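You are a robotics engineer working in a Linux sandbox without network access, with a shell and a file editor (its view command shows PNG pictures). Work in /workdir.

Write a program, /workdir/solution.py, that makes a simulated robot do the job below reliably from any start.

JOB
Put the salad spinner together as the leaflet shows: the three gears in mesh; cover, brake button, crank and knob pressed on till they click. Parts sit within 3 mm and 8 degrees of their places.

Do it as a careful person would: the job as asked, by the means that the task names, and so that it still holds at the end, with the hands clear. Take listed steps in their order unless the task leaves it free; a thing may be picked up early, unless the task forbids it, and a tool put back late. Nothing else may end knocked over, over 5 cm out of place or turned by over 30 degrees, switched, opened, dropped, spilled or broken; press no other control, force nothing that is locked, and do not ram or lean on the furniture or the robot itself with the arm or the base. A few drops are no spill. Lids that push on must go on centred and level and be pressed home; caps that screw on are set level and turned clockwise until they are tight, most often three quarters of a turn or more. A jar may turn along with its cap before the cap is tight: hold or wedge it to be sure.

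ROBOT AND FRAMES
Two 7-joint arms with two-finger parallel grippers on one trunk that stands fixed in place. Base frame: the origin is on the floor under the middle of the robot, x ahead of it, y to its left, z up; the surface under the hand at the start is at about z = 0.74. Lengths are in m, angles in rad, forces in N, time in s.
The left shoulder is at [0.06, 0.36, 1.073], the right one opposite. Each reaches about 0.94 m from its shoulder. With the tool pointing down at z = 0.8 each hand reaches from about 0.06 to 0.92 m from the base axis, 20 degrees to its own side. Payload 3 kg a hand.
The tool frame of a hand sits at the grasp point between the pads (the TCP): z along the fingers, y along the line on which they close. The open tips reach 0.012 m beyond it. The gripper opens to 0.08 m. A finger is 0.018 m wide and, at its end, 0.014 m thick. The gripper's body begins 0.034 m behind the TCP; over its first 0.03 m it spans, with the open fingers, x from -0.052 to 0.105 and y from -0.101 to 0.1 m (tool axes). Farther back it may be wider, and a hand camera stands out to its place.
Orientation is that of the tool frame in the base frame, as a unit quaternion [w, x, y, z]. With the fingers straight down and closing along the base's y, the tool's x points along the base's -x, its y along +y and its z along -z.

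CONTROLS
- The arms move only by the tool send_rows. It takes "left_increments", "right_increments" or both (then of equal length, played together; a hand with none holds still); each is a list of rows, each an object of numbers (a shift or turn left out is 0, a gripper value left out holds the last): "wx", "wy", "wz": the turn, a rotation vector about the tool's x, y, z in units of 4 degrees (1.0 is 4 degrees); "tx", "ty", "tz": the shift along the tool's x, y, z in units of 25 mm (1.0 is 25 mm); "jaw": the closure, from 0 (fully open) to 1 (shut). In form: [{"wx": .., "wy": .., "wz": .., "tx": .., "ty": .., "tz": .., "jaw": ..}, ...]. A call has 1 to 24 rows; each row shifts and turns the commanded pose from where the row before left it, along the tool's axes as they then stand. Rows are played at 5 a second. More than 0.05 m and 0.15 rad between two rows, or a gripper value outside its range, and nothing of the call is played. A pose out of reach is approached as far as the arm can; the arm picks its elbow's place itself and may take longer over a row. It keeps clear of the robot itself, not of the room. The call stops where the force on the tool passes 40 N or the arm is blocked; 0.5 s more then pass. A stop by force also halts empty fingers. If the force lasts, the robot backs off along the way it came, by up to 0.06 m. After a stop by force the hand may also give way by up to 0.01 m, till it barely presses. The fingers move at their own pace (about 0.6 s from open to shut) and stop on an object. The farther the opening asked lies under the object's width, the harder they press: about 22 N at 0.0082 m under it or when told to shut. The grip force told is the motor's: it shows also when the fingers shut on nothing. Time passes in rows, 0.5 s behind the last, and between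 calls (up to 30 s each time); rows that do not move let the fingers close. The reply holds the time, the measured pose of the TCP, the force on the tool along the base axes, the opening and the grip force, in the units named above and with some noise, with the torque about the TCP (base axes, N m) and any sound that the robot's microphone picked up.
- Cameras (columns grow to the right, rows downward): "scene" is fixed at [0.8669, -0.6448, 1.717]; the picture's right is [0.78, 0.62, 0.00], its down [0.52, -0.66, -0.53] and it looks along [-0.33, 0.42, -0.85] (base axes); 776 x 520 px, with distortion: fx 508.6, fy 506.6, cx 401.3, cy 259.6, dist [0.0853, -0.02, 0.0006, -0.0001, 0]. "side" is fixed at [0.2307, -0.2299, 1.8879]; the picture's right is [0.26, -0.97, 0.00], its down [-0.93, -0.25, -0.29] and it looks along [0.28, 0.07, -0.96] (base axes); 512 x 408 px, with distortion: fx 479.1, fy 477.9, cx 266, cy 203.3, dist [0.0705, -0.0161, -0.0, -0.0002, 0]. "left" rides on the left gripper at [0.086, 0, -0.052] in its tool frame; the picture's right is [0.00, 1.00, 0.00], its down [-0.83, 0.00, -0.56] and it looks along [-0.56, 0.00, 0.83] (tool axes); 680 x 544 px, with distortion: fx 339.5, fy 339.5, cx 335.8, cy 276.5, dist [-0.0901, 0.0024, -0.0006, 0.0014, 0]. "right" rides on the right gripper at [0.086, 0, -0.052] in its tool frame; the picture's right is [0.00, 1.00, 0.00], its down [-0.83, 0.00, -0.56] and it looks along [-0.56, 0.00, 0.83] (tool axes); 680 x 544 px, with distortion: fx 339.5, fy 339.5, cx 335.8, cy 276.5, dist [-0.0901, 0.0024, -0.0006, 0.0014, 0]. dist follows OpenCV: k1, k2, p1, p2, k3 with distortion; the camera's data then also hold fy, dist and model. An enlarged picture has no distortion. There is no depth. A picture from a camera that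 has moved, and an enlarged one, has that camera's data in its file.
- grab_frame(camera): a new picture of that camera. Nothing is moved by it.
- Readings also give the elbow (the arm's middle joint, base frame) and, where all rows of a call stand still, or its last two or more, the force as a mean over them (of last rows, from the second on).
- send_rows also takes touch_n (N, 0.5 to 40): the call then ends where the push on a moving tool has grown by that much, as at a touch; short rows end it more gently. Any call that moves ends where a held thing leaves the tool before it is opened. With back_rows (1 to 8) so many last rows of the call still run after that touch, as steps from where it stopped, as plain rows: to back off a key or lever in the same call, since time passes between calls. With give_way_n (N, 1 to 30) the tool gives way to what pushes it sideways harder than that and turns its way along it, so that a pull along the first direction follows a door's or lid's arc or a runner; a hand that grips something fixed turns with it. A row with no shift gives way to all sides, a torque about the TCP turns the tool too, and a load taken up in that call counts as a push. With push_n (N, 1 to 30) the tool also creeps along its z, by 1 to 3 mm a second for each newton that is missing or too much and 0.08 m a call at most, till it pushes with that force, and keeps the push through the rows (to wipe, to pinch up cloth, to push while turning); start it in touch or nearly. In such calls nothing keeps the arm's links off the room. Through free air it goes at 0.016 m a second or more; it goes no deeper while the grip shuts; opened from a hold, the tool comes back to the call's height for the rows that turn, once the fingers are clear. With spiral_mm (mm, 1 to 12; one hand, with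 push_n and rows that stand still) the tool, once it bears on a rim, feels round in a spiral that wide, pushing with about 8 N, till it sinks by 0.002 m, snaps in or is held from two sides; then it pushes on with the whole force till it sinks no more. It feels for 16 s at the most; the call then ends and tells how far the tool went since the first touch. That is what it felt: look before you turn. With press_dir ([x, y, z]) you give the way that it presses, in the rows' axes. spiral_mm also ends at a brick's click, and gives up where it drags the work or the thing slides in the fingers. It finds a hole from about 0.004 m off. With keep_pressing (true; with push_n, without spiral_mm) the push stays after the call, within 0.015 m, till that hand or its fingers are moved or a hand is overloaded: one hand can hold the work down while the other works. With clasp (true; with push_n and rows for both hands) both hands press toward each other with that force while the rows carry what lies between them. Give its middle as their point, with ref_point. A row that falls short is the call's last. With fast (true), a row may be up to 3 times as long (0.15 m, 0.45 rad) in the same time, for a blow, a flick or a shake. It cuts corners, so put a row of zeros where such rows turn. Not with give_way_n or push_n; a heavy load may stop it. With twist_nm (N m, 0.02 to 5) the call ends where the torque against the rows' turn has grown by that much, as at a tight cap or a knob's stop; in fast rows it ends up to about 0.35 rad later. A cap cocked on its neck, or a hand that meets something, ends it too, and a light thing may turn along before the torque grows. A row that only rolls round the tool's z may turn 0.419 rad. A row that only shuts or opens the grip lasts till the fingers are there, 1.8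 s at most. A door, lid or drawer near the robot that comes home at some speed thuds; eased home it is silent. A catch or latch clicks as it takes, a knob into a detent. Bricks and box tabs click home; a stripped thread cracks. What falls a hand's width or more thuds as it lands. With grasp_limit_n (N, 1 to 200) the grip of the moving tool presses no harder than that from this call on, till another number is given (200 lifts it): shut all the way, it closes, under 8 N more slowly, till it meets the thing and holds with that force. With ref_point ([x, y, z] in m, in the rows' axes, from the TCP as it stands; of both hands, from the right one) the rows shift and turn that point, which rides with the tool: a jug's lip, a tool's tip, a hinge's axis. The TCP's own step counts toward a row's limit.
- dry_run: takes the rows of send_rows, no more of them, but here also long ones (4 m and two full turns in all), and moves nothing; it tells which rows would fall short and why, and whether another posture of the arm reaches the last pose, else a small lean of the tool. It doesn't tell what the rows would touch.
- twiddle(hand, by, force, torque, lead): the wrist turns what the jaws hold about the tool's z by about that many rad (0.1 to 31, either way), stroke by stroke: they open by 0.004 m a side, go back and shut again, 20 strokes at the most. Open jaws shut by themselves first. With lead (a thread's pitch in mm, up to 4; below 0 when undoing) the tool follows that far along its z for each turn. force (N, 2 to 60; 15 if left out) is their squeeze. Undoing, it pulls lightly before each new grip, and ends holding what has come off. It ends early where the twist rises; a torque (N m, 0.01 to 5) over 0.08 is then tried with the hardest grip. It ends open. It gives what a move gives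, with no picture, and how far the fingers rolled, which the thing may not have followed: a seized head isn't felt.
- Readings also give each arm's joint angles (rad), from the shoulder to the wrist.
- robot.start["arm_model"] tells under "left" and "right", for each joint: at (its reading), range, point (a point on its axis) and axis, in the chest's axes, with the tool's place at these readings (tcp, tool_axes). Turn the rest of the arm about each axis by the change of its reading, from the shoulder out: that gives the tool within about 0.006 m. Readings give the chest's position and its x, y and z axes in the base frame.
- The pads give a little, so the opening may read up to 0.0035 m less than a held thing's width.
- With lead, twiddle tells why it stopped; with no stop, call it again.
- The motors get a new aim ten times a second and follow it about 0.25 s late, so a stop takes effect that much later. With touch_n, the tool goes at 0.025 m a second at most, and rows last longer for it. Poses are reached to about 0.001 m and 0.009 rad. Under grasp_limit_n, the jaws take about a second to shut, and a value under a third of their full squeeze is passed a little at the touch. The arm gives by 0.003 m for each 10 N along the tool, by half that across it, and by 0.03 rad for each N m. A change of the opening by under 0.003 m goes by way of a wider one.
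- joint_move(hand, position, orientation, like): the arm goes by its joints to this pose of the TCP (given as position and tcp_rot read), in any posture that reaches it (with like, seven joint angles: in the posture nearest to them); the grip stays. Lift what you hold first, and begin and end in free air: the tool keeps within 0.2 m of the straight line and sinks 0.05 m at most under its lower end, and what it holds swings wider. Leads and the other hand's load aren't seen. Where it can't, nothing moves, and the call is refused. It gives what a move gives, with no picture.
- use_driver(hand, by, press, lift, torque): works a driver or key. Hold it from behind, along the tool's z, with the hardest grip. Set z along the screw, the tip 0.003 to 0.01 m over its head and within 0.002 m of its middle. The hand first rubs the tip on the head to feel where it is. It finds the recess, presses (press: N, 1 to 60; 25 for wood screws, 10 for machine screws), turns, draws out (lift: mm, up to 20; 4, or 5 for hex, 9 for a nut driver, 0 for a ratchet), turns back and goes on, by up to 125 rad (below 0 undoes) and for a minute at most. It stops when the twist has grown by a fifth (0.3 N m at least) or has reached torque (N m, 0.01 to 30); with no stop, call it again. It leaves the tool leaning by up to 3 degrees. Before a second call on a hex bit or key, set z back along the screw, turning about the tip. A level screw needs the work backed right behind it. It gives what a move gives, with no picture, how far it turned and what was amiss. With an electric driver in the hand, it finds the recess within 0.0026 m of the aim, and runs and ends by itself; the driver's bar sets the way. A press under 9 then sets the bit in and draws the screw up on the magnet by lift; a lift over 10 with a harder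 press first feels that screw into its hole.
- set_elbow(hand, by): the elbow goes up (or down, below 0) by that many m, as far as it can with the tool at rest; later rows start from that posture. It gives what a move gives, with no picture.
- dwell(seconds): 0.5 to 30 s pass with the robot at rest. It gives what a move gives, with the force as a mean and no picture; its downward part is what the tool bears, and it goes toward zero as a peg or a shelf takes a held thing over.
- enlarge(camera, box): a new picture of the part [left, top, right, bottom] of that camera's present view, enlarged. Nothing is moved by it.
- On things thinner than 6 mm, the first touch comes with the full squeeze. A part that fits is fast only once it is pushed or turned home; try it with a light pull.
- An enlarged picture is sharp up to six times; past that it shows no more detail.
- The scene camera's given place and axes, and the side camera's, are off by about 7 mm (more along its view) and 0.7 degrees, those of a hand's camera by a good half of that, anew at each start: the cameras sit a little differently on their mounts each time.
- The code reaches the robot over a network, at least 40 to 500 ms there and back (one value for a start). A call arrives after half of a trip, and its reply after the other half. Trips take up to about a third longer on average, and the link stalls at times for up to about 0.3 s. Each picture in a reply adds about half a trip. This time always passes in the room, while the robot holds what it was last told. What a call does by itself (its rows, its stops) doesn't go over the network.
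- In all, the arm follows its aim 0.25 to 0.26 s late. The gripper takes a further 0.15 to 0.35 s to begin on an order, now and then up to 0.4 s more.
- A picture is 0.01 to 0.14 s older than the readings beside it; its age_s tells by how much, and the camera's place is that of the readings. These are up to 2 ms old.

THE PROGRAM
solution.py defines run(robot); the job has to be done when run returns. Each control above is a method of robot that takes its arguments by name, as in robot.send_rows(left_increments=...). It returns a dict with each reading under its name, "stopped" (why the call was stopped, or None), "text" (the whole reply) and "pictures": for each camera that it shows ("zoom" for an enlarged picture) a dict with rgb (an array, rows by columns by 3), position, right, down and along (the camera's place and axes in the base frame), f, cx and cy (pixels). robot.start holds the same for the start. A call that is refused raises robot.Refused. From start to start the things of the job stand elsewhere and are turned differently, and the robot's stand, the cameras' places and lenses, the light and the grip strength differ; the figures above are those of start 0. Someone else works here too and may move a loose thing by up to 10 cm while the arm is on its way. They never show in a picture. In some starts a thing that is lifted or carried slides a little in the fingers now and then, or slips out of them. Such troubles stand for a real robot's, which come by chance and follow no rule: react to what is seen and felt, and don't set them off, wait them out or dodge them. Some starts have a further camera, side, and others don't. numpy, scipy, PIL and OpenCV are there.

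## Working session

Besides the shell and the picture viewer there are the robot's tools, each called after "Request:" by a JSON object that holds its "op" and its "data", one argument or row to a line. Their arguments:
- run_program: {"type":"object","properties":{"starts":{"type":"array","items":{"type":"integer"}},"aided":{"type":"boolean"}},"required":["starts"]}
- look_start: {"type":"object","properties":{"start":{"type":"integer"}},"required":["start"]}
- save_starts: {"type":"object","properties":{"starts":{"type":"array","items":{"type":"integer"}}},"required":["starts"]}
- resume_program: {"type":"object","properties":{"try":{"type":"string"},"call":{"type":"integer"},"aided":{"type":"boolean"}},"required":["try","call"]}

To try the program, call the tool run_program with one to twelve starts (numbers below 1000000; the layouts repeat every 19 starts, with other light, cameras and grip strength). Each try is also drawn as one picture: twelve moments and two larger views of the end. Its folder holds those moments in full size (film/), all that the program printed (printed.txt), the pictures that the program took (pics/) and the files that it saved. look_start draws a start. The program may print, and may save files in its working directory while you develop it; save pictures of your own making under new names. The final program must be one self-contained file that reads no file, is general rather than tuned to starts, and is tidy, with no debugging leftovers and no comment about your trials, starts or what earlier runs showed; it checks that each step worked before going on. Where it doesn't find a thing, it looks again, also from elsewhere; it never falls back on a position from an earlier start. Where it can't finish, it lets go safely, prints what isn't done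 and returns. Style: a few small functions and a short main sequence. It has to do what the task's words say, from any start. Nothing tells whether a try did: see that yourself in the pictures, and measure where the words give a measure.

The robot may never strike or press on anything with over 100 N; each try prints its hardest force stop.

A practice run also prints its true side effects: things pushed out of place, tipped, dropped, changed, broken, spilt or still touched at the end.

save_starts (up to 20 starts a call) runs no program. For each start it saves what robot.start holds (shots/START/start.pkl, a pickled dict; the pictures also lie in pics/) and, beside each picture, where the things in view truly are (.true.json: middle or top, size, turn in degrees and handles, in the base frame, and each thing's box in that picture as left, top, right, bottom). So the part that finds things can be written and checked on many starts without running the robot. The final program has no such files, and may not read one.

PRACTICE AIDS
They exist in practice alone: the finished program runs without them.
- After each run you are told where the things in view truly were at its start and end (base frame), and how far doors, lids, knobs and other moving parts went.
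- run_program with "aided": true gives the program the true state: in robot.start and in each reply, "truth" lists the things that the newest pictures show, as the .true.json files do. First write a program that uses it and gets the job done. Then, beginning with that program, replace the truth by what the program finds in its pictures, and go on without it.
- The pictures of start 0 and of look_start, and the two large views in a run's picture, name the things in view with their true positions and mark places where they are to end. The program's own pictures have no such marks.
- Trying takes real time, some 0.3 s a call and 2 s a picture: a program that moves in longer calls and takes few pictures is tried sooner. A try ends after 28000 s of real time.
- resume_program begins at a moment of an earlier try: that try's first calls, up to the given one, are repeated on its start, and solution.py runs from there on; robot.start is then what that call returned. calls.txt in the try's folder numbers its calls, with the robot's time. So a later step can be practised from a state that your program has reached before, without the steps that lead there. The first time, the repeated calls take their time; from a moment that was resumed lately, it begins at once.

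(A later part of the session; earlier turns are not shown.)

```bash
cd /workdir && cat src/a_geometry.py src/b_shape.py src/d_parts.py
```

```text
"""Assembles the salad spinner in the leaflet's order.

Every part is described by a small solid model. The hand cameras find a part by fitting the model's
edges to enlarged pictures: on the table, again in the fingers, and once more in its place.
Poses are 4 x 4 matrices in the base frame; a part's origin is the middle of its foot, z up.
"""
import functools
import itertools
from dataclasses import dataclass
from operator import itemgetter

import cv2
import numpy as np
from scipy.spatial.transform import Rotation

MM = 0.001
DEG = np.pi / 180
UP = np.array([0.0, 0.0, 1.0])
TABLE, BOARD = 0.74, 0.012  # height of the table, thickness of the boards on it
first = itemgetter(0)


class Setback(Exception):
    """A step did not go as planned."""


# ---------------------------------------------------------------- poses

def pose(shift=(0, 0, 0), turn=(0, 0, 0)):
    """The pose with this shift and this rotation vector."""
    T = np.eye(4)
    T[:3, :3] = cv2.Rodrigues(np.array(turn, float))[0]
    T[:3, 3] = shift
    return T


def spin(angle):
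    return pose(turn=(0, 0, angle))


def pitch(angle):
    return pose(turn=(0, angle, 0))


def rise(height):
    return pose((0, 0, height))


def inv(T):
    out = np.eye(4)
    out[:3, :3] = T[:3, :3].T
    out[:3, 3] = -T[:3, :3].T @ T[:3, 3]
    return out


def apply(T, points):
    return np.asarray(points, float) @ T[:3, :3].T + T[:3, 3]


def unit(v):
    return v / np.maximum(np.linalg.norm(v, axis=-1, keepdims=True), 1e-12)


def turn_of(T):
    return Rotation.from_matrix(T[:3, :3]).as_rotvec()


def yaw_of(T):
    return np.arctan2(T[1, 0] - T[0, 1], T[0, 0] + T[1, 1])


def angle_between(a, b):
    return np.arccos(np.clip(unit(a) @ unit(b), -1, 1))


def tilt_of(T):
    return angle_between(T[:3, 2], UP)


def distance(A, B):
    return np.linalg.norm(A[:3, 3] - B[:3, 3])


def wrap(angle, period=2 * np.pi):
    return (angle + period / 2) % period - period / 2


# ---------------------------------------------------------------- solid models

def loft(outlines, heights, at=(0, 0), turn=0.0):
    """A convex solid from outlines (mm, anticlockwise) stacked at these heights."""
    rings = [np.c_[np.array(o, float), np.full(len(o), z)] for o, z in zip(outlines, heights)]
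    return apply(pose((*at, 0), (0, 0, turn)), rings) * MM


def lathe(profile, at=(0, 0), sides=40):
    """A round or regular solid from (height, radius to the flats) pairs."""
    a = (np.arange(sides) + 0.5) * 2 * np.pi / sides
    ring = np.c_[np.cos(a), np.sin(a)] / np.cos(np.pi / sides) ** (1 if sides < 9 else 0.33)
    return loft([ring * r for _, r in profile], [z for z, _ in profile], at)


def block(x0, x1, y0, y1, z0, z1):
    return loft([[(x0, y0), (x1, y0), (x1, y1), (x0, y1)]] * 2, (z0, z1))


def edges_of(solid):
    """Every edge of a solid as (one end, other end, normal of one face, normal of the other)."""
    ahead = np.roll(solid, -1, 1)
    if len(solid) == 1:
        up = np.broadcast_to(UP, solid.shape)
        return np.stack([solid, ahead, up, unit(np.cross(UP, ahead - solid)) * 1e-3 + up * 1e-3], 2).reshape(-1, 4, 3)
    sides = unit(np.cross(ahead[1:] - solid[:-1], solid[1:] - ahead[:-1]))
    cap = np.broadcast_to(UP, (1, *solid.shape[1:]))
    level = np.stack([solid, ahead, np.concatenate([-cap, sides]), np.concatenate([sides, cap])], 2)
    steep = np.stack([solid[:-1], solid[1:], np.roll(sides, 1, 1), sides], 2)
    return np.concatenate([level.reshape(-1, 4, 3), steep.reshape(-1, 4, 3)])


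def surface(solid, step):
    """Points all over a solid's faces (or along a line), at most a step apart."""
    def filled(a, b):
        return np.linspace(a, b, 2 + int(np.linalg.norm(a - b, axis=-1).max() / step))
    rings = filled(solid, np.roll(solid, -1, 1)).swapaxes(0, 1)
    if len(solid) > 1:
        rings = [0 * rings[0] + solid[0].mean(0), *rings, 0 * rings[0] + solid[-1].mean(0)]
        rings = np.concatenate([filled(a, b) for a, b in zip(rings, rings[1:])])
    points = rings.reshape(-1, 3)
    return points[np.unique(np.rint(points / step * 1.4), axis=0, return_index=True)[1]]


class Shape:
    """Convex solids, plus lines (rims of holes, wires) and clear solids, which hide nothing."""

    def __init__(self, solids, lines=(), clear=(), step=1.0, hue=None):
        self.solids, self.pieces, self.hue = solids, [*solids, *clear, *lines], hue
        groups = [edges_of(s) for s in self.pieces]
        edges = np.concatenate(groups)
        glass = np.concatenate([np.full(len(g), i >= len(self.solids)) for i, g in enumerate(groups)])
        length = np.linalg.norm(edges[:, 1] - edges[:, 0], axis=1)
        count = np.maximum(np.rint(length / (step * MM)), length > 0.1 * MM).astype(int)
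        self.index = np.repeat(np.arange(len(edges)), count)
        self.share = np.concatenate([(np.arange(n) + 0.5) / max(n, 1) for n in count])[:, None]
        e = edges[self.index]
        self.points = e[:, 0] + self.share * (e[:, 1] - e[:, 0])
        self.tangents = unit(e[:, 1] - e[:, 0])
        self.normals = e[:, 2:]
        self.crease = (e[:, 2] * e[:, 3]).sum(1) < np.cos(25 * DEG)
        self.glass = glass[self.index]
        self.hulls = [self.hull(s) for s in self.solids]
        corners = np.concatenate([s.reshape(-1, 3) for s in self.pieces])
        self.middle = (corners.min(0) + corners.max(0)) / 2
        self.radius = np.linalg.norm(corners - self.middle, axis=1).max()

    def cloud(self):
        return np.concatenate([surface(piece, max(1.1 * MM, self.radius / 70)) for piece in self.pieces])

    @staticmethod
    def hull(solid):
        corners = solid.reshape(-1, 3)
        normals = np.unique(edges_of(solid)[:, 2:].reshape(-1, 3).round(4), axis=0)
        middle = (corners.min(0) + corners.max(0)) / 2
        reach = np.linalg.norm(corners - middle, axis=1).max()
        return normals, (corners @ normals.T).max(0) - 0.12 * MM, middle, reach

    def hides(self, points, eye):
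        """Which points cannot be seen from the eye (all in the shape's frame)."""
        rays = eye - points
        way = unit(rays)
        hidden = np.zeros(len(points), bool)
        for normals, offsets, middle, reach in self.hulls:
            near = np.flatnonzero(~hidden & (np.linalg.norm(np.cross(middle - points, way), axis=1) < reach))
            slope = rays[near] @ normals.T
            cut = (offsets - points[near] @ normals.T) / np.where(np.abs(slope) < 1e-9, 1e-9, slope)
            enter = np.where(slope <= -1e-9, cut, 0).max(1, initial=0)
            hidden[near] = enter < np.where(slope > -1e-9, cut, 1).min(1, initial=1)
        return hidden

    def seen(self, eye):
        """Indices of the edge points that show from the eye, and whether each lies on an outline."""
        facing = np.einsum('nkj,nj->nk', self.normals, eye - self.points) > 0
        outline = facing[:, 0] != facing[:, 1]
        shown = np.flatnonzero(outline | self.crease & (facing[:, 0] | self.glass))
        shown = shown[~self.hides(self.points[shown], eye)]
        return shown, outline[shown]


# ---------------------------------------------------------------- the parts (measures in mm)

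SQUARE = np.array([(-1, -1), (1, -1), (1, 1), (-1, 1)])
IDLER_AT, LARGE_AT, SOCKET_AT = (15.8, 19.08), (46, 0), (-54, 0)


def toothed(count, phase):
    """A gear's body and its teeth, which are bevelled on both faces."""
    pitch = 1.1 * count
    root, tip = pitch - 3.05, pitch + 1.87
    full = [(root, -1.6), (pitch, -1.33), (tip, -0.42), (tip, 0.42), (pitch, 1.33), (root, 1.6)]
    ridge = [(x, y) for y, xs in ((-0.15, (root, pitch, tip - 0.9)), (0.15, (tip - 0.9, pitch, root))) for x in xs]
    teeth = [loft([ridge, full, full, ridge], (0, 1.55, 7.45, 9), turn=phase * DEG + 2 * np.pi * k / count)
             for k in range(count)]
    return [lathe([(0, pitch - 2.75), (9, pitch - 2.75)]), *teeth]


def circle(height, radius, at=(0, 0), sides=96):
    return lathe([(height, radius)], at, sides)


def lid_shape():
    solids = [lathe([(0, 70), (6.1, 70)]), lathe([(6.1, 87), (9.4, 87)], sides=96), lathe([(9.4, 11), (19.9, 11)]),
              lathe([(9.4, 9), (17.75, 9)], SOCKET_AT)]
    for at in (IDLER_AT, LARGE_AT):
        solids += [lathe([(9.4, 8), (19.9, 8)], at, 32), lathe([(19.9, 3.43), (28.2, 3.43), (31, 1.9)], at, 20)]
    for x, y in SQUARE:
        clip = [SQUARE * 3.66, SQUARE * 3.66, SQUARE * 2.5 - (1.2 * x, 1.2 * y)]
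        solids.append(loft(clip, (9.4, 12.9, 16.4), (28 + 45.8 * x, 34.77 * y)))
    return Shape(solids, [circle(19.9, 6.75, sides=24), circle(17.75, 6.2, SOCKET_AT, 24)], step=2)


def spins(degrees):
    return [spin(a * DEG) for a in degrees]


def grip(height, width, angles=None, x=0, roll=0):
    """A way to hold a part: the pads' middle, its width there, and the tool's turns (None: any) about its axis."""
    return pose((x * MM, 0, height * MM), (roll * DEG, 0, 0)), width * MM, angles


@dataclass(eq=False)
class Part:
    name: str
    shape: Shape
    marks: list  # its look from afar: patches (hue, radius, height) and rings (None, radius, height)
    grips: list = ()
    base: 'Part' = None  # the part that it sits on,
    seat: tuple = (0, 0, 0)  # where on it,
    fits: range = range(0, 360, 30)  # and with which turns
    mate: tuple = None  # the part that sets its turn: (part, ratio of their turns, step at which that repeats)
    sink: float = 12  # how far it slides on
    clicks: bool = False
    turns: range = (0,)  # turns to try in a search
    twins: list = (np.eye(4),)  # poses in which it looks nearly the same
    most_tilt: float = 180  # beyond this it looks as it does upright


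BOWL = Part(
    'bowl',
    Shape([lathe([(4.5, 16), (7.7, 16)]), lathe([(7.7, 4.8), (13, 4.8), (17.8, 2.1)], sides=20)],
          [circle(87.75, 84.95), circle(87.75, 81.9), circle(0.6, 53.5), circle(0.6, 60.3)], step=2.5),
    [(None, 84, 88), (None, 57, 1), (None, 16, 7)], most_tilt=10)
BASKET = Part(
    'basket',
    Shape([lathe([(0, 16.1), (2.5, 16.1)]), lathe([(9, 10.9), (57.5, 10.9)]), lathe([(57.5, 7.9), (64.2, 7.9), (67.8, 5.8)], sides=6)],
          [circle(64, 74.05), circle(64, 71.62), circle(13.5, 65.9), *(circle(2.75, r, sides=32) for r in (25.7, 28.1, 37.6, 40, 50.6, 53))], step=2.5),
    [(None, 73, 64), (None, 50, 5)], [grip(54, 21.8)], BOWL, (0, 0, 9), twins=spins(range(0, 60, 6)))
DISC = Part(
    'disc',
    Shape([lathe([(7.9, 68.9), (10.75, 68.9)], sides=96), lathe([(0, 14.65), (13.4, 14.65)]),
           lathe([(13.4, 6.3), (34.3, 6.3), (35, 5.3)], sides=24),
           lathe([(35, 3.5), (42.5, 3.5), (45.7, 2.2)], sides=4)], step=1.5, hue='green'),
    [('green', 69, 10)], [grip(25, 12.6)], BASKET, (0, 0, 56.6), range(0, 360, 60), twins=spins(range(0, 90, 6)))
LID = Part(
    'lid', lid_shape(), [(None, 87, 9), (None, 10, 18)], [grip(19, 22, range(5, 360, 15))],
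    DISC, (0, 0, 15.6), range(0, 360, 90), sink=31, twins=spins(range(0, 360, 4)))
SMALL = Part(
    'small gear', Shape(toothed(10, 14.37), [circle(z, 3.96, sides=4) for z in (0, 9)], step=0.8, hue='red'),
    [('red', 12, 7)], [grip(9.5, 25, np.arange(14.37, 360, 36))], LID, (0, 0, 20), (0, 180), (DISC, 1, 90),
    turns=range(0, 36, 9), twins=spins(range(0, 180, 36)), most_tilt=90)
IDLER = Part(
    'idler gear', Shape(toothed(12, 5.37), [circle(z, 3.8, sides=24) for z in (0, 9)], step=0.8, hue='blue'),
    [('blue', 14, 7)], [grip(9.5, 29.5, np.arange(20.37, 360, 30))], LID, (*IDLER_AT, 20), mate=(SMALL, -10 / 12, 30),
    turns=range(0, 30, 10), most_tilt=90)
LARGE = Part(
    'large gear',
    Shape([*toothed(20, 8.13), lathe([(9, 6.43), (28.7, 6.43), (29.1, 5.7)], sides=24),
           lathe([(29.1, 3.93), (37.7, 3.93), (40.1, 2.4)], sides=4)], hue='yellow'),
    [('yellow', 23, 10)], [grip(20, 12.9), grip(4.5, 47.2)], LID, (*LARGE_AT, 20), range(0, 360, 90), (IDLER, -12 / 20, 18),
    turns=range(0, 18, 6), twins=spins(range(0, 90, 18)))
COVER = Part(
    'cover',
    Shape([lathe([(27.05, 12.05), (37, 12.05), (38.1, 11.2)], (-12.1, 0))], [circle(27.05, 7.3, (18, 0), 24)],
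          [block(-52.45, 52.45, -41.42, 41.42, 0, 27.05)], step=2, hue='green'),
    [('green', 12, 35)], [grip(36.5, 24, x=-12.1)], LID, (28, 0, 9.4), (0,), sink=27, clicks=True,
    turns=range(0, 360, 15), twins=spins((0, 180)))
BUTTON = Part(
    'brake button',
    Shape([lathe([(0, 4.05), (1.5, 4.8), (8.36, 4.8)], sides=24), lathe([(8.36, 10.85), (20, 10.85), (22.1, 8.8)])],
          step=0.8, hue='red'),
    [('red', 12, 16)], [grip(17.5, 21.7)], LID, (*SOCKET_AT, 9.5), sink=9, clicks=True)
CRANK = Part(
    'crank',
    Shape([lathe([(0, 11), (12.8, 11)]), block(0, 36, -7.5, 7.5, 0, 7.4), lathe([(0, 9), (8.26, 9)], (36, 0), 32),
           lathe([(8.26, 3.9), (23.8, 3.9), (25.85, 2.1)], (36, 0), 20)],
          [circle(z, 4.34, sides=4) for z in (0, 12.8)], hue='green'),
    [('green', 18, 8)], [grip(9.5, 22, (0, 180)), grip(6.4, 12.8, (0, 180), roll=90)], LARGE, (0, 0, 29.1),
    range(0, 360, 90), clicks=True, turns=range(0, 360, 15))
KNOB = Part(
    'knob',
    Shape([lathe([(0, 10), (3.7, 12), (24.9, 12), (27.7, 9.4)])], [circle(0, 4.2, sides=24), circle(19.3, 12, sides=40)], step=0.8),
    [(None, 13, 18)], [grip(16, 24)], CRANK, (36, 0, 8.26), sink=18, clicks=True,
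    twins=(np.eye(4), pose((0, 0, 27.7 * MM), (np.pi, 0, 0))))

STEPS = BASKET, DISC, LID, SMALL, IDLER, LARGE, COVER, BUTTON, CRANK, KNOB
LEAFLET = Shape([loft([SQUARE * (96, 210) + (96, 0), SQUARE * (2, 210) + (155, 0)], (0, 265))], step=3)
```

```bash
cd /workdir && cat src/c_fit.py src/g_search.py src/e_arm.py
```

```text
# ---------------------------------------------------------------- pictures and edge fitting

SURE, SEEN = 0.46, 0.33  # shares of a model's edges that a good fit and a passable fit find
HUES = {'red': (-5, 25, 0.3), 'blue': (122, 25, 0.2), 'green': (-127, 15, 0.3), 'yellow': (-78, 14, 0.42),
        'wood': (-50, 24, 0.11)}  # angle, tolerance and least strength of the chroma


class View:
    """A hand camera's picture. Its pose follows the arm's calibration of the camera's mount."""

    def __init__(self, picture, arm):
        self.rgb = np.ascontiguousarray(picture['rgb'])
        self.f, self.centre = picture['f'], np.array([picture['cx'], picture['cy']])
        self.size = np.array(self.rgb.shape[1::-1])
        self.image = np.log(cv2.GaussianBlur(self.rgb.astype(np.float32), (0, 0), 1.0) + 20)
        self.edges = edge_field(self.image, 0.0035)
        self.arm, self.tool = arm, arm.tool.copy()
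        axes = np.column_stack([picture[k] for k in ('right', 'down', 'along')])
        self.tool[:3, :3] = Rotation.from_matrix(axes @ MOUNT[:3, :3].T).as_matrix()
        self.covers = [(finger_shape(arm.opening), self.tool)]
        self.fields = {}

    @property
    def T(self):
        return self.tool @ self.arm.mount

    def project(self, points):
        local = apply(inv(self.T), points)
        return self.centre + self.f * local[..., :2] / np.maximum(local[..., 2:], 1e-3)

    def ray(self, pixels):
        flat = (np.asarray(pixels, float) - self.centre) / self.f
        return np.concatenate([flat, np.ones_like(flat[..., :1])], -1) @ self.T[:3, :3].T

    def on_plane(self, pixels, height):
        rays = self.ray(pixels)
        return self.T[:3, 3] + rays * (height - self.T[2, 3]) / np.minimum(rays[..., 2:], -1e-3)

    def inside(self, pixels, margin=3):
        return ((pixels > margin) & (pixels < self.size - 1 - margin)).all(-1)

    def scale(self, point):
        """Pixels to a metre at this point."""
        return self.f / apply(inv(self.T), point)[..., 2]

    def visible(self, points):
        shown = self.inside(self.project(points))
        for shape, T in self.covers:
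            shown[shown] = ~shape.hides(apply(inv(T), points[shown]), apply(inv(T), self.T[:3, 3]))
        return shown

    def tinted(self, image, hue):
        """Where an image from this camera has the hue, measured against the table's colour."""
        u, v = np.moveaxis(chroma(image) - self.arm.grey, -1, 0)
        angle, within, strength = HUES[hue]
        return (u * u + v * v > strength ** 2) & (np.abs(wrap(np.arctan2(v, u) - angle * DEG)) < within * DEG)

    def field(self, cell, hue):
        """The picture in cells of so many pixels: its edge field, and whether it has the hue (1) or not (-1)."""
        if (cell, hue) not in self.fields:
            small, edges = (cv2.resize(x, None, fx=1 / cell, fy=1 / cell, interpolation=cv2.INTER_AREA)
                            for x in (self.image, self.edges))
            edges = cv2.GaussianBlur(edges, (0, 0), 0.8) * max(1, cell / 2)
            edges /= np.maximum(1, np.linalg.norm(edges, axis=2, keepdims=True))
            colour = 2.0 * self.tinted(small, hue) - 1 if hue else np.zeros(small.shape[:2])
            self.fields[cell, hue] = np.dstack([edges, colour]).astype(np.float32)
        return self.fields[cell, hue]


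def chroma(image):
    return image[..., ::2] - image[..., 1:2]


def doubled(vectors):
    """Plane vectors with their angles doubled, so that opposite ones agree."""
    x, y = vectors[..., 0], vectors[..., 1]
    return np.stack([x * x - y * y, 2 * x * y], -1)


def edge_field(image, faint):
    """For each pixel on a sharp edge, the direction across it as a unit vector of twice the angle."""
    image = cv2.GaussianBlur(image, (0, 0), 1.0)
    field = doubled(np.stack([cv2.Sobel(image, cv2.CV_32F, *d, scale=1 / 8) for d in ((1, 0), (0, 1))], -1)).sum(2)
    strength = np.linalg.norm(field, axis=2) ** 0.5
    sharp = np.maximum(strength - cv2.GaussianBlur(strength, (0, 0), 4), 0) ** 2
    return field * (sharp / (sharp + faint ** 2) / (strength ** 2 + 1e-9))[..., None]


def sample(image, pixels):
    pixels = pixels.astype(np.float32)
    return cv2.remap(image, pixels[..., 0], pixels[..., 1], cv2.INTER_LINEAR, borderMode=cv2.BORDER_REPLICATE)


def model_edges(shape, T, view):
    """The shape's visible edge points: indices, places, pixels and normals in the picture."""
    index, _ = shape.seen(apply(inv(T), view.T[:3, 3]))
    points = apply(T, shape.points[index])
    pixels = view.project(points)
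    along = view.project(points + shape.tangents[index] @ T[:3, :3].T * 1e-4) - pixels
    keep = view.visible(points) & (np.linalg.norm(along, axis=1) > 0.25e-4 * view.scale(points))
    return index[keep], points[keep], pixels[keep], unit(along[keep])[:, ::-1] * (1, -1)


def nearest_edges(view, pixels, normals, spread):
    """For each pixel, how far along its normal the likeliest picture edge lies, and how clear it is."""
    steps = np.arange(-int(2.5 * spread) - 3, int(2.5 * spread) + 4)
    line = pixels[:, None] + steps[:, None] * normals[:, None]
    beside = normals[:, None, ::-1] * (1.5, -1.5)
    profile = sum(sample(view.image, line + k * beside) for k in (-1, 0, 1)) / 3
    slope = np.linalg.norm(profile[:, 2:] - profile[:, :-2], axis=2) / 2
    before, here, after = slope[:, :-2], slope[:, 1:-1], slope[:, 2:]
    along = np.maximum((sample(view.edges, line[:, 2:-2]) * doubled(normals)[:, None]).sum(2), 0)
    clear = np.where((here >= before) & (here > after), along ** 3, 0)
    best = np.argmax(clear * here ** 0.25 * np.exp(-0.5 * (steps[2:-2] / spread) ** 2), 1)
    pick = np.arange(len(pixels)), best
    bend = np.minimum(before[pick] - 2 * here[pick] + after[pick], -1e-6)
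    return steps[2:-2][best] + np.clip((before[pick] - after[pick]) / (2 * bend), -0.5, 0.5), clear[pick]


def best_shift(shape, T, view, pixels, normals, reach, grain):
    """The shift in pixels that lays the shape's edges and colour best on the picture, and its score."""
    scale = view.scale(apply(T, shape.middle))
    cell = max(1, round(grain * scale))
    cells = ((pixels + 0.5) // cell).astype(int)
    low, size, steps = cells.min(0), np.ptp(cells, axis=0) + 1, int(reach * scale / cell) + 1
    edges, filled = np.zeros((size[1], size[0], 2), np.float32), np.zeros(size[::-1], np.float32)
    np.add.at(edges, tuple((cells - low).T[::-1]), doubled(normals) / len(cells))
    for solid in shape.solids if shape.hue else ():
        outline = cv2.convexHull(np.int32(view.project(apply(T, solid.reshape(-1, 3))) // cell - low))
        cv2.fillConvexPoly(filled, outline, 0.3 * (cell / scale / shape.radius) ** 2)
    window = cv2.warpAffine(view.field(cell, shape.hue), np.c_[np.eye(2), steps - low], tuple(int(n) for n in size + 2 * steps))
    _, score, _, at = cv2.minMaxLoc(cv2.matchTemplate(window, np.dstack([edges, filled]), cv2.TM_CCORR))
    return (np.array(at) - steps) * cell, score


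def pixel_motion(view, points, normals):
    """How a shift of each point moves its pixel along the normal."""
    local = apply(inv(view.T), points)
    flat = local[:, :2] / local[:, 2:]
    return np.c_[normals, -(normals * flat).sum(1)] * (view.f / local[:, 2:]) @ view.T[:3, :3].T


def edge_fit(shape, T, view, reach, spread):
    """Normal equations for a step of the shape's pose and of the camera's mount, and the share of edges found."""
    _, points, pixels, normals = model_edges(shape, T, view)
    if len(points) < 8:
        return np.zeros((12, 12)), np.zeros(12), 0.0
    scale = view.scale(points.mean(0))
    width = max(1.2, spread * scale)
    shift = best_shift(shape, T, view, pixels, normals, reach, spread / 1.5)[0] if reach else np.zeros(2)
    offset, clear = nearest_edges(view, pixels + shift, normals, width)
    moved = pixel_motion(view, points, normals)
    local = moved @ view.T[:3, :3]
    J = np.c_[moved, np.cross(points - T[:3, 3], moved), -local, -np.cross(apply(inv(view.T), points), local)]
    weight = clear / (1 + (offset / (0.6 * width)) ** 2) ** 2 * 40 / len(points) / (0.5 + 0.05 * MM * scale) ** 2
    found = np.mean(clear ** 0.5 * (np.abs(offset) < 1 + 0.15 * MM * scale))
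    return J.T @ (J * weight[:, None]), J.T @ (weight * (offset + normals @ shift)), found


def refine(shape, T, views, reach=0.0, doubt=(30, 30, 30, 20, 20, 20), calibrate=False):
    """Fits the pose T to the pictures' edges; returns it with the share of the edges found.

    reach: how far to look for the shape as a whole. doubt: how far T may be off, in mm and degrees.
    """
    start, arm = T, views[0].arm
    stiff = 1 / (np.array([*doubt, 3, 3, 6, 0.5, 0.5, 0.5]) * np.tile(np.repeat([MM, DEG], 3), 2)) ** 2
    free = slice(12 if calibrate else 6)
    wide = 0.8 * MM + shape.radius / 35
    rounds = [(reach, wide), (reach / 2, wide), *((0, s) for s in np.geomspace(wide, 0.3 * MM, 6)), (0, 0.3 * MM)]
    for far, spread in rounds:
        H, b, found = (sum(x) for x in zip(*(edge_fit(shape, T, view, far, spread) for view in views)))
        mount = inv(MOUNT) @ arm.mount
        off = np.r_[T[:3, 3] - start[:3, 3], turn_of(T @ inv(start)), mount[:3, 3], turn_of(mount)]
        step = np.linalg.solve((H + np.diag(stiff))[free, free], (b - stiff * off)[free])
        T = pose(T[:3, 3] + step[:3], step[3:6]) @ pose(turn=turn_of(T))
        if calibrate:
            arm.mount = arm.mount @ pose(step[6:9], step[9:])
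    return T, found / len(views)


def slide(shape, T, views, reach, grain):
    """Shifts T to where the shape's edges, blurred by grain, lie best on the pictures; returns a score and the pose."""
    middle = apply(T, shape.middle)
    motions, shifts, score = [], [], 0
    for view in views:
        _, _, pixels, normals = model_edges(shape, T, view)
        if len(pixels) < 8:
            return 0, T
        scale = view.scale(middle)
        shift, match = best_shift(shape, T, view, pixels, normals, reach, grain)
        motions.append(pixel_motion(view, np.array([middle, middle]), np.eye(2)) / scale)
        shifts.append(shift / scale)
        score += match / len(views)
    J, shifts = np.concatenate(motions), np.concatenate(shifts)
    step = np.linalg.solve(J.T @ J + 1e-3 * np.eye(3), J.T @ shifts)
    return score / (1 + (np.linalg.norm(J @ step - shifts) / (6 * grain)) ** 2), pose(step) @ T


def polish(shape, T, views, reach=0.0, **options):
    """Refines the pose again and again while that finds more edges."""
    T, found = refine(shape, T, views, reach, **options)
    for _ in range(4):
        again, more = refine(shape, T, views, **options)
        if more < found + 0.02:
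            break
        T, found = again, more
    return T, found


def attitudes(tilt, turns):
    """Rotations with this tilt to all sides and these turns about the part's own axis."""
    sides = np.linspace(0, 2 * np.pi, max(1, round(24 * np.sin(tilt) ** 0.7)), endpoint=False)
    return [spin(side) @ pose(turn=(tilt, 0, 0)) @ spin(turn * DEG - side) for side in sides for turn in turns]


def search(part, views, spot):
    """Finds a part's pose near a spot with no guess of its attitude; returns it with the share of edges found."""
    shape = part.shape
    grain = 0.7 * MM + shape.radius / 50
    fits = []
    for tilt in (t for t in (0, 10, 20, 33, 48, 90, 180, 62, 76, 105, 120, 135, 150, 165) if t <= part.most_tilt):
        guesses = [pose(spot) @ R @ pose(-shape.middle) for R in attitudes(tilt * DEG, part.turns)]
        for _, T in sorted((slide(shape, T, views, 0.025, grain) for T in guesses), key=first, reverse=True)[:2]:
            T = polish(shape, T, views)[0]
            twins = sorted((slide(shape, T @ twin, views, 0, grain / 2) for twin in part.twins), key=first, reverse=True)
            fits += [polish(shape, T, views) for _, T in twins[:2]]
        if max(found for _, found in fits) > SURE:
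            break
    return max(fits, key=itemgetter(1))


# ---------------------------------------------------------------- the arms

DOWN = pitch(np.pi)
MOUNT = pose((0.086, 0, -0.052), (0, -34.21 * DEG, 0)) @ spin(90 * DEG)
PAD = 3.5 * MM  # the pads' middle lies so far beyond the TCP


def finger_shape(opening):
    g = opening / 2 / MM - 0.6
    boxes = [(-10, 10, g, g + 16, -7, 12.6), (-11.5, 11.5, g, g + 28, -40, -7)]
    return Shape([block(x0, x1, *sorted((s * y0, s * y1)), z0, z1) for x0, x1, y0, y1, z0, z1 in boxes for s in (1, -1)], step=50)


@functools.lru_cache
def hand_cloud(opening, spare=0.0):
    """Points on the hand, in the tool frame; it is drawn wider by spare (mm) at the fingers and thrice that behind them."""
    g = opening / 2 / MM
    fingers = [(-9, 9, g, g + 14, -7, 12), (-10.5, 10.5, g, g + 26, -34, -7)]
    body = [(-23, 23, 0, 101, -125, -34), (-52, 0, 0, 25, -92, -55), (0, 112, 0, 20, -95, -54), (-60, 60, 0, 60, -280, -115)]
    half = np.concatenate([surface(block(x0 - w, x1 + w, y0, y1 + w, z0, z1 + up), step * MM)
                           for boxes, w, up, step in ((fingers, spare, 0, 2.5), (body, 3 * spare, 2 * spare, 7))
                           for x0, x1, y0, y1, z0, z1 in boxes])
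    return np.concatenate([half, half * (1, -1, 1)])


def eased(rows):
    """Shares of a move's way, one for each row; the move would take so many rows at full speed."""
    for count in itertools.count(1):
        steps = np.minimum(1, (np.minimum(np.arange(count), np.arange(count)[::-1]) + 1) / 3)
        if steps.sum() >= rows:
            return np.cumsum(steps) / steps.sum()


class Arm:
    def __init__(self, robot, side):
        self.robot, self.side = robot, side
        self.sign = 1 if side == 'left' else -1
        self.shoulder = np.array(robot.start['chest position']) + robot.start['arm_model'][side]['point'][0]
        self.mount, self.grey, self.sounds = MOUNT, None, []
        self.lens = robot.start['pictures'][side]
        self.read(robot.start)

    def read(self, reply):
        w, x, y, z = reply[self.side + '_tcp_rot']
        self.tool = pose(reply[self.side + '_position'], Rotation.from_quat([x, y, z, w]).as_rotvec())
        self.opening = reply[self.side + '_opening']
        self.force = np.array(reply.get(self.side + '_mean force', reply[self.side + '_wrist_force']))
        self.sounds.append(str(reply.get('heard')))

    def easy_heading(self, T):
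        x, y, _ = T[:3, 3] - self.shoulder
        return np.arctan2(y, x) - self.sign * 45 * DEG

    def heading(self, T):
        """The tool's turn about the vertical, counted within the range that the wrist allows."""
        return self.easy_heading(T) + wrap(yaw_of(T @ DOWN) - self.easy_heading(T))

    def strain(self, T):
        """A cost that is near 0 for an easy pose and infinite for one out of reach."""
        z = T[:3, 2]
        flange = T[:3, 3] - 0.207 * z - self.shoulder
        stretch = np.linalg.norm(flange - 0.088 * unit(flange - z * (flange @ z)))
        twist = abs(self.heading(T) - self.easy_heading(T))
        if not 0.235 < stretch < 0.705 or twist > 150 * DEG:
            return np.inf
        return max(0, (stretch - 0.62) / 0.06, (0.32 - stretch) / 0.06) ** 2 + (twist / (110 * DEG)) ** 4

    def between(self, A, B, shares):
        """Poses on the straight way from A to B, which turns through the wrist's range."""
        ends = np.array([[*T[:3, 3], self.heading(T), *turn_of(spin(-self.heading(T)) @ T @ DOWN)] for T in (A, B)])
        steps = ends[0] + np.outer(shares, ends[1] - ends[0])
        return [pose(s[:3], (0, 0, s[3])) @ pose(turn=s[4:]) @ DOWN for s in steps]

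    def rows(self, poses):
        steps = [inv(A) @ B for A, B in zip([self.tool, *poses], poses)]
        return [dict(zip(('tx', 'ty', 'tz', 'wx', 'wy', 'wz'), map(float, [*S[:3, 3] / 0.025, *turn_of(S) / (4 * DEG)])))
                for S in steps]

    def reaches(self, *goals):
        poses = [T for A, B in zip([self.tool, *goals], goals) for T in self.between(A, B, np.arange(1, 7) / 6)]
        return 'fall short' not in self.robot.dry_run(**{self.side + '_increments': self.rows(poses)})['text']

    def send(self, rows, **options):
        """Plays the rows; tells whether they ran to their end."""
        for start in range(0, len(rows), 24):
            reply = self.robot.send_rows(**{self.side + '_increments': rows[start:start + 24]}, **options)
            self.read(reply)
            if 'left the tool' in str(reply['stopped']):
                raise Setback('it slipped out of the fingers')
            if reply['stopped']:
                return False
        return True

    def shares(self, A, B, speed):
        turn = abs(self.heading(B) - self.heading(A)) + angle_between(A[:3, 2], B[:3, 2])
        return eased(5 * max(distance(A, B) / speed, turn / min(0.7, 8 * speed)))

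    def move(self, goal, speed=0.2, **options):
        return self.send(self.rows(self.between(self.tool, goal, self.shares(self.tool, goal, speed))), **options)

    def settle(self, goal, within=0.4 * MM):
        """Small corrections till the measured pose is at the goal."""
        for _ in range(4):
            if distance(self.tool, goal) < within and np.linalg.norm(turn_of(inv(goal) @ self.tool)) < 0.4 * DEG:
                break
            self.move(goal, speed=0.01)

    def open(self, width):
        self.send([{'jaw': float(np.clip(1 - width / 0.08, 0, 1))}])

    def picture(self, point, radius):
        """An enlarged picture of the ball with this middle and radius."""
        x, y, depth = apply(inv(self.tool @ self.mount), point)
        f, (height, width) = self.lens['f'], self.lens['rgb'].shape[:2]
        half = np.clip(f * radius * np.hypot(np.hypot(x, y), depth) / depth ** 2, height / 12, height / 2 - 1)
        half = half * np.array([width / height, 1])
        middle = np.clip([self.lens['cx'] + f * x / depth, self.lens['cy'] + f * y / depth], half, (width, height) - half)
        reply = self.robot.enlarge(camera=self.side, box=[int(v) for v in (*middle - half, *middle + half)])
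        return View(reply['pictures']['zoom'], self)

    def viewpoint(self, point, heading, elevation, away):
        """The tool's pose from which the camera looks at the point."""
        T = pose(point, (0, 0, heading)) @ pitch(elevation - 55.79 * DEG) @ DOWN
        return T @ pose(-apply(MOUNT, (0, 0, away)))
```

```bash
cd /workdir && cat src/f_survey.py src/h_bench.py src/i_find.py
```

```text
# ---------------------------------------------------------------- the survey of the table

CORNER, EXTENT, CELL = np.array([0.1, -0.85]), np.array([1.1, 1.7]), 2 * MM


def plan_view(view, height):
    """The picture redrawn as a map of the level plane at this height; rows run along x."""
    cells = np.float32([(100, 150), (750, 150), (750, 400), (100, 400)])
    pixels = view.project(np.c_[CORNER + CELL * cells[:, ::-1], np.full(4, height)]).astype(np.float32)
    size = tuple(int(n) for n in EXTENT[::-1] / CELL)
    return cv2.warpPerspective(view.image, cv2.getPerspectiveTransform(pixels, cells), size, borderValue=(np.nan,) * 3)


def table_chroma(view):
    u, v = chroma(plan_view(view, TABLE)[100:400:4, 175:675:4]).T
    return np.array([np.nanpercentile(u, 35), np.nanpercentile(v, 70)], np.float32)


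def likeness(view, level, hue, radius, height):
    """A map of how much each place looks like a patch of this hue or, without a hue, like a ring."""
    plan = plan_view(view, level + height * MM)
    r = radius * MM / CELL
    y, x = np.mgrid[-int(r) - 12:int(r) + 13, -int(r) - 12:int(r) + 13]
    away = np.hypot(x, y) + 1e-6
    if hue:
        inner, outer = away <= r, np.abs(away - r - 9) < 3
        return cv2.filter2D(view.tinted(plan, hue).astype(np.float32), -1, inner / inner.sum() - outer / outer.sum())
    field = np.nan_to_num(edge_field(plan, 0.006))
    ring = np.exp(-0.5 * ((away - r) / 1.3) ** 2)
    kernels = np.array([x * x - y * y, 2 * x * y]) * ring / ring.sum() / away ** 2
    return sum(cv2.filter2D(field[..., k], -1, kernels[k]) for k in (0, 1))


def likely_spots(part, views, levels, count=5):
    """Where the part's middle may be, likeliest first. levels: heights that it may lie at, each with a map of weights."""
    maps = []
    for level, weight in levels:
        each = np.sort([sum(likeness(view, level, *mark) for mark in part.marks) for view in views], axis=0)
        maps.append(each[-3:].mean(0) * weight)
    best, level = np.max(maps, axis=0), np.argmax(maps, axis=0)
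    spots = []
    while len(spots) < count and best.max() > 0.08:
        i, j = np.unravel_index(best.argmax(), best.shape)
        spots.append(np.array([*CORNER + CELL * np.array([i, j]), levels[level[i, j]][0] + part.shape.middle[2]]))
        cv2.circle(best, (int(j), int(i)), int(part.shape.radius / CELL) + 5, 0, -1)
    return spots


def board_outlines(views):
    """The corners of the wooden boards on the table."""
    plans = [plan_view(view, TABLE + BOARD) for view in views]
    votes = sum(view.tinted(plan, 'wood') - 0.5 * np.isfinite(plan[..., 0]) for view, plan in zip(views, plans))
    wood = cv2.morphologyEx(np.uint8(votes > 0), cv2.MORPH_OPEN, np.ones((9, 9)))
    boxes = [cv2.minAreaRect(o) for o in cv2.findContours(wood, cv2.RETR_EXTERNAL, cv2.CHAIN_APPROX_SIMPLE)[0]]
    return [CORNER + CELL * cv2.boxPoints(b)[:, ::-1] for b in boxes if 0.2 < min(b[1]) * CELL and max(b[1]) * CELL < 0.4]


def printed_points(views):
    """Points of any printed or patterned surface that two of the pictures share."""
    sift = cv2.SIFT_create(contrastThreshold=0.02)
    found = [(view, *sift.detectAndCompute(view.rgb, None)) for view in views]
    points = []
    for (a, keys_a, codes_a), (b, keys_b, codes_b) in itertools.combinations(found, 2):
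        for best, second in cv2.BFMatcher().knnMatch(codes_a, codes_b, k=2):
            if best.distance < 0.8 * second.distance:
                rays = np.array([a.ray(keys_a[best.queryIdx].pt), -b.ray(keys_b[best.trainIdx].pt)])
                depths, miss, *_ = np.linalg.lstsq(rays.T, b.T[:3, 3] - a.T[:3, 3], rcond=0.05)
                if miss.size and miss[0] < 0.015 ** 2:
                    points.append(a.T[:3, 3] + depths[0] * rays[0])
    return np.reshape(points, (-1, 3))


def leaflet_pose(views):
    """The pose of the leaflet, from the slanted plane that most printed points lie in; None if there is none."""
    points = printed_points(views)
    points = points[np.abs(points[:, 2] - TABLE - 0.15) < 0.125] - (0, 0, TABLE)
    best = np.zeros((0, 3)), 0
    for yaw in np.arange(-45, 45) * DEG:
        feet = apply(spin(-yaw), points) - np.outer(points[:, 2], (np.tan(30 * DEG), 0, 1))
        near = np.abs(feet[:, :1] - feet[:, 0]) < 6 * MM
        if near.sum(1).max(initial=0) > len(best[0]):
            best = feet[near[near.sum(1).argmax()]], yaw
    feet, yaw = best
    if len(feet) < 15:
        return None
    low, high = np.percentile(feet[:, 1], (3, 97))
    guesses = [spin(yaw) @ pose((np.median(feet[:, 0]), y, TABLE)) for y in np.linspace(high - 0.21, low + 0.21, 20)]
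    return max(guesses, key=lambda T: sum(slide(LEAFLET, T, [view], 8 * MM, 4 * MM)[0] for view in views))


# ---------------------------------------------------------------- what is known of the table, and moving over it

class Relief:
    """The height of the highest thing over each square millimetre of the table."""

    def __init__(self, boards, clouds):
        self.fine = np.full(np.rint(EXTENT / MM).astype(int), TABLE, np.float32)
        for corners in boards:
            cv2.fillConvexPoly(self.fine, np.int32((corners - CORNER)[:, ::-1] / MM), TABLE + BOARD)
        for cloud in clouds:
            np.maximum.at(self.fine, self.cells(cloud), cloud[:, 2].astype(np.float32))
        self.fine = cv2.morphologyEx(self.fine, cv2.MORPH_CLOSE, np.ones((5, 5)))
        self.wide = cv2.dilate(self.fine, np.ones((21, 21)))

    def cells(self, points):
        return tuple(np.clip(np.rint((points[:, :2] - CORNER) / MM).astype(int), 0, np.array(self.fine.shape) - 1).T)

    def room(self, T, cloud, wide=False):
        """How far the cloud, at the pose T, could sink before it met something; wide: with 1 cm to spare all round."""
        points = apply(T, cloud)
        return (points[:, 2] - (self.wide if wide else self.fine)[self.cells(points)]).min()


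class Bench:
    def __init__(self, robot):
        self.arms = [Arm(robot, side) for side in ('left', 'right')]
        self.active = self.arms[0]
        self.views, self.boards, self.leaflet = [], [], None
        self.poses = {}  # of the parts whose places are known
        self.hints = {}  # where parts were last
        self.stack = [BOWL]
        self.clicked = set()

    def relief(self, without=None):
        clouds = [apply(T, part.shape.cloud) for part, T in self.poses.items() if part is not without]
        return Relief(self.boards, clouds + ([] if self.leaflet is None else [apply(self.leaflet, LEAFLET.cloud)]))

    def note(self, part, T):
        self.poses[part], self.hints[part] = T, apply(T, part.shape.middle)

    def park(self, arm):
        goal = pose((0.35, 0.5 * arm.sign, TABLE + 0.31)) @ DOWN
        if distance(arm.tool, goal) > 0.02:
            self.travel(arm, goal)

    def arm_for(self, *points):
        """The arm that reaches all these points best; the other one is moved out of its way."""
        def stretch(arm):
            return [np.linalg.norm((point - arm.shoulder)[:2]) for point in points]
        self.active, other = sorted(self.arms, key=lambda arm: (stretch(arm)[0] > 0.82, max(stretch(arm))))
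        self.park(other)
        return self.active

    def travel(self, arm, goal, load=None):
        """Goes up, across and gently down to the goal. A load (points in the tool frame) is carried low."""
        relief, start = self.relief(), arm.tool
        cloud = hand_cloud(round(arm.opening, 2), 1.0)
        if load is None:
            relief.wide = np.maximum(relief.wide, TABLE + 0.08)
        else:
            cloud = np.concatenate([cloud, load[::5]])
        shares = np.r_[0, arm.shares(start, goal, 0.2)]
        steps = np.arange(0, len(shares) - 0.9, 0.25)
        way = arm.between(start, goal, np.interp(steps, range(len(shares)), shares))
        least = np.array([T[2, 3] - relief.room(T, cloud, wide=True) + 0.014 for T in way])
        heights = [(least - 0.025 * np.maximum(0, np.abs(steps - row) - 1)).max() for row in range(len(shares))]
        way = [rise(max(0, z - T[2, 3])) @ T for z, T in zip(heights, way[::4])]
        free = arm.send(arm.rows([*arm.between(start, way[0], arm.shares(start, way[0], 0.1)), *way[1:]]))
        if free and distance(way[-1], goal) > 3 * MM:
            arm.settle(way[-1], 2 * MM)
            free = arm.move(goal, 0.04, touch_n=5)
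        if not free or distance(arm.tool, goal) > 0.02:
            raise Setback('the way was blocked')

    def look(self, arm, point, radius, target=None, shots=((65, 1), (48, 1))):
        """Enlarged pictures of the ball at this point from different sides, one for each (elevation, distance factor)."""
        relief, views = self.relief(without=target), []
        if arm.opening < 0.075:
            arm.open(0.08)

        def cost(option):
            price, T = option
            eye = (T @ MOUNT)[:3, 3]
            if arm.strain(T) == np.inf or relief.room(T, hand_cloud(0.08, 1.0), wide=True) < 0.02:
                return np.inf
            hidden = relief.room(np.eye(4), point + np.outer(np.linspace(0.6 * radius, 0.2, 80), unit(eye - point)), wide=True) < 0
            alike = sum(max(0, 1 - angle_between(eye - point, view.T[:3, 3] - point) / (45 * DEG)) for view in views)
            return price + arm.strain(T) + 3 * hidden + 6 * alike + len(arm.shares(arm.tool, T, 0.2)) / 20

        for elevation, factor in shots:
            options = [(abs(steeper) / 10 + 3 * (farther - 1),
                        arm.viewpoint(point, heading * DEG, (elevation + steeper) * DEG, max(0.21, 2.3 * radius) * factor * farther))
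                       for heading in range(-180, 180, 20) for steeper in (-12, 0, 15) for farther in (1, 1.3, 1.7)]
            usable = (T for _, T in sorted(options, key=cost)[:10] if cost((0, T)) < np.inf and arm.reaches(T))
            goal = next(usable, None)
            if goal is None:
                raise Setback('no place to look from')
            self.travel(arm, goal)
            views.append(arm.picture(point, radius))
        return views


# ---------------------------------------------------------------- finding the parts

def survey(bench, heading=0):
    """Wide pictures of the whole table from both hands."""
    bench.views = []
    for arm in bench.arms:
        for x, y, elevation in ((0.38, 0.2, 72), (0.66, 0.3, 65), (0.44, 0.5, 76)):
            turn = -heading * arm.sign * DEG
            goal = arm.viewpoint((x + heading / 600, y * arm.sign, TABLE + 0.43), turn, elevation * DEG, 0)
            bench.travel(arm, goal)
            bench.views.append(arm.picture(apply(goal @ MOUNT, (0, 0, 0.4)), 1))
        if arm.grey is None:
            arm.grey = np.median([table_chroma(view) for view in bench.views[-3:]], axis=0)
        bench.park(arm)


def chart(bench):
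    bench.boards, bench.leaflet = board_outlines(bench.views), leaflet_pose(bench.views)


def surveyed_spots(bench, part):
    """Where the survey shows something like the part: rather on free ground, or else on the spinner."""
    free = cv2.dilate(bench.relief(without=part).fine[::2, ::2], np.ones((7, 7))) < TABLE + BOARD + 2 * MM
    levels = [(level, np.where(free, 1, 0.35)) for level in (TABLE, TABLE + BOARD)]
    if len(bench.stack) > 1:
        on_top = bench.poses[LID][2, 3] + 0.012 if LID in bench.stack[:-1] else TABLE + 0.08
        i, j = (bench.hints[BOWL][:2] - CORNER) / CELL
        levels.append((on_top, cv2.circle(np.zeros(free.shape), (int(j), int(i)), int(0.15 / CELL), 0.9, -1)))
    return likely_spots(part, bench.views, levels)


def places_to_look(bench, part):
    if part in bench.hints:
        yield bench.hints[part]
    elif bench.views:
        yield from surveyed_spots(bench, part)
    for heading in (0, 50):
        survey(bench, heading)
        yield from surveyed_spots(bench, part)


def find(bench, part):
    """Looks for the part from close by, where it was last and then wherever the surveys suggest; notes its pose."""
    for spot in places_to_look(bench, part):
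        try:
            views = bench.look(bench.arm_for(spot, bench.hints.get(BOWL, spot)), spot, part.shape.radius + 0.018, part)
        except Setback:
            continue
        T, found = search(part, views, spot)
        taken = any(np.linalg.norm(apply(T, part.shape.middle) - bench.hints[other]) < 8 * MM
                    for other in bench.poses if other is not part and other.shape.radius < 0.04)
        if found > SEEN and not taken:
            bench.note(part, T)
            return T
    raise LookupError(f'the {part.name} is nowhere to be seen')


def calibrate(bench, arm):
    """Finds how the camera sits on the hand, from pictures of a large flat part taken with different tilts of the tool."""
    bench.park(next(other for other in bench.arms if other is not arm))
    targets = [(part, spot) for part in (DISC, LID) for spot in surveyed_spots(bench, part)[:1]]
    for part, spot in sorted(targets, key=lambda target: np.linalg.norm(target[1] - arm.shoulder)):
        views = bench.look(arm, spot, part.shape.radius + 0.02, part, ((70, 1.6), (88, 1), (35, 1.1), (80, 1.1), (38, 1.1)))
        T, _ = search(part, views[:1], spot)
        for reach in (0.02, 0.005, 0, 0):
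            T, found = refine(part.shape, T, views, reach, calibrate=True)
        if found > SURE:
            bench.note(part, T)
            return
        arm.mount = MOUNT
    raise LookupError('the disc and the lid are not seen clearly')


def fit_among(bench, part, T, views, **options):
    """Refines the part's pose in pictures where the other known parts may hide some of it."""
    own = [view.covers for view in views]
    for view in views:
        view.covers = view.covers + [(other.shape, P) for other, P in bench.poses.items() if other is not part]
    fit = polish(part.shape, T, views, **options)
    for view, covers in zip(views, own):
        view.covers = covers
    return fit


def carrier(bench):
    """The part that shows best where the spinner stands."""
    return LID if LID in bench.stack else bench.stack[-1]


def move_stack(bench, motion):
    for part in bench.stack:
        bench.note(part, motion @ bench.poses[part])


def follow(bench, views, parts=()):
    """Brings the spinner's pose up to date, and the turns of these parts of it; tells whether it was seen."""
    top = carrier(bench)
    T, found = fit_among(bench, top, bench.poses[top], views, reach=8 * MM, doubt=(8, 8, 1, 1, 1, 10))
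    if found < SEEN:
        return False
    move_stack(bench, T @ inv(bench.poses[top]))
    for part in parts:
        if part in bench.stack and part is not top:
            T, found = fit_among(bench, part, bench.poses[part], views, doubt=(0.5, 0.5, 0.5, 2, 2, 15))
            if found > SEEN:
                bench.note(part, T)
    return True


def seat_of(bench, part, turn):
    """The part's place on the spinner, with this one of its possible turns (degrees)."""
    base = bench.poses[part.base]
    if part.mate:
        mate, ratio, period = part.mate
        turn += wrap(ratio * yaw_of(inv(base) @ bench.poses[mate]) / DEG, period)
    return pose(apply(base, np.array(part.seat) * MM), (0, 0, yaw_of(base) + turn * DEG))


def in_place(bench, part):
    T = bench.poses[part]
    shift = T[:3, 3] - seat_of(bench, part, 0)[:3, 3]
    return np.linalg.norm(shift[:2]) < (2.5 if LID in bench.stack else 5) * MM and abs(shift[2]) < 2.5 * MM and tilt_of(T) < 5 * DEG


def inspect(bench, part):
    """Looks at the spinner, and at the part if it was left on it; forgets the part's pose if it is not seen there."""
    point = apply(seat_of(bench, part, 0), part.shape.middle)
    left_there = part in bench.poses and np.linalg.norm(bench.hints[part] - point) < 0.04
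    arm = bench.active if left_there else bench.arm_for(point)
    views = bench.look(arm, point, 0.07 if LID in bench.stack else 0.105, part)
    hides_the_rest = left_there and LID not in bench.stack
    if not hides_the_rest and not follow(bench, views, (part.base,)):
        before = bench.poses[carrier(bench)]
        motion = find(bench, carrier(bench)) @ inv(before)
        bench.note(carrier(bench), before)
        move_stack(bench, motion)
    if left_there:
        T, found = fit_among(bench, part, bench.poses.pop(part), views, reach=5 * MM, doubt=(5, 5, 5, 8, 8, 15))
        if found > SEEN:
            bench.note(part, T)
```

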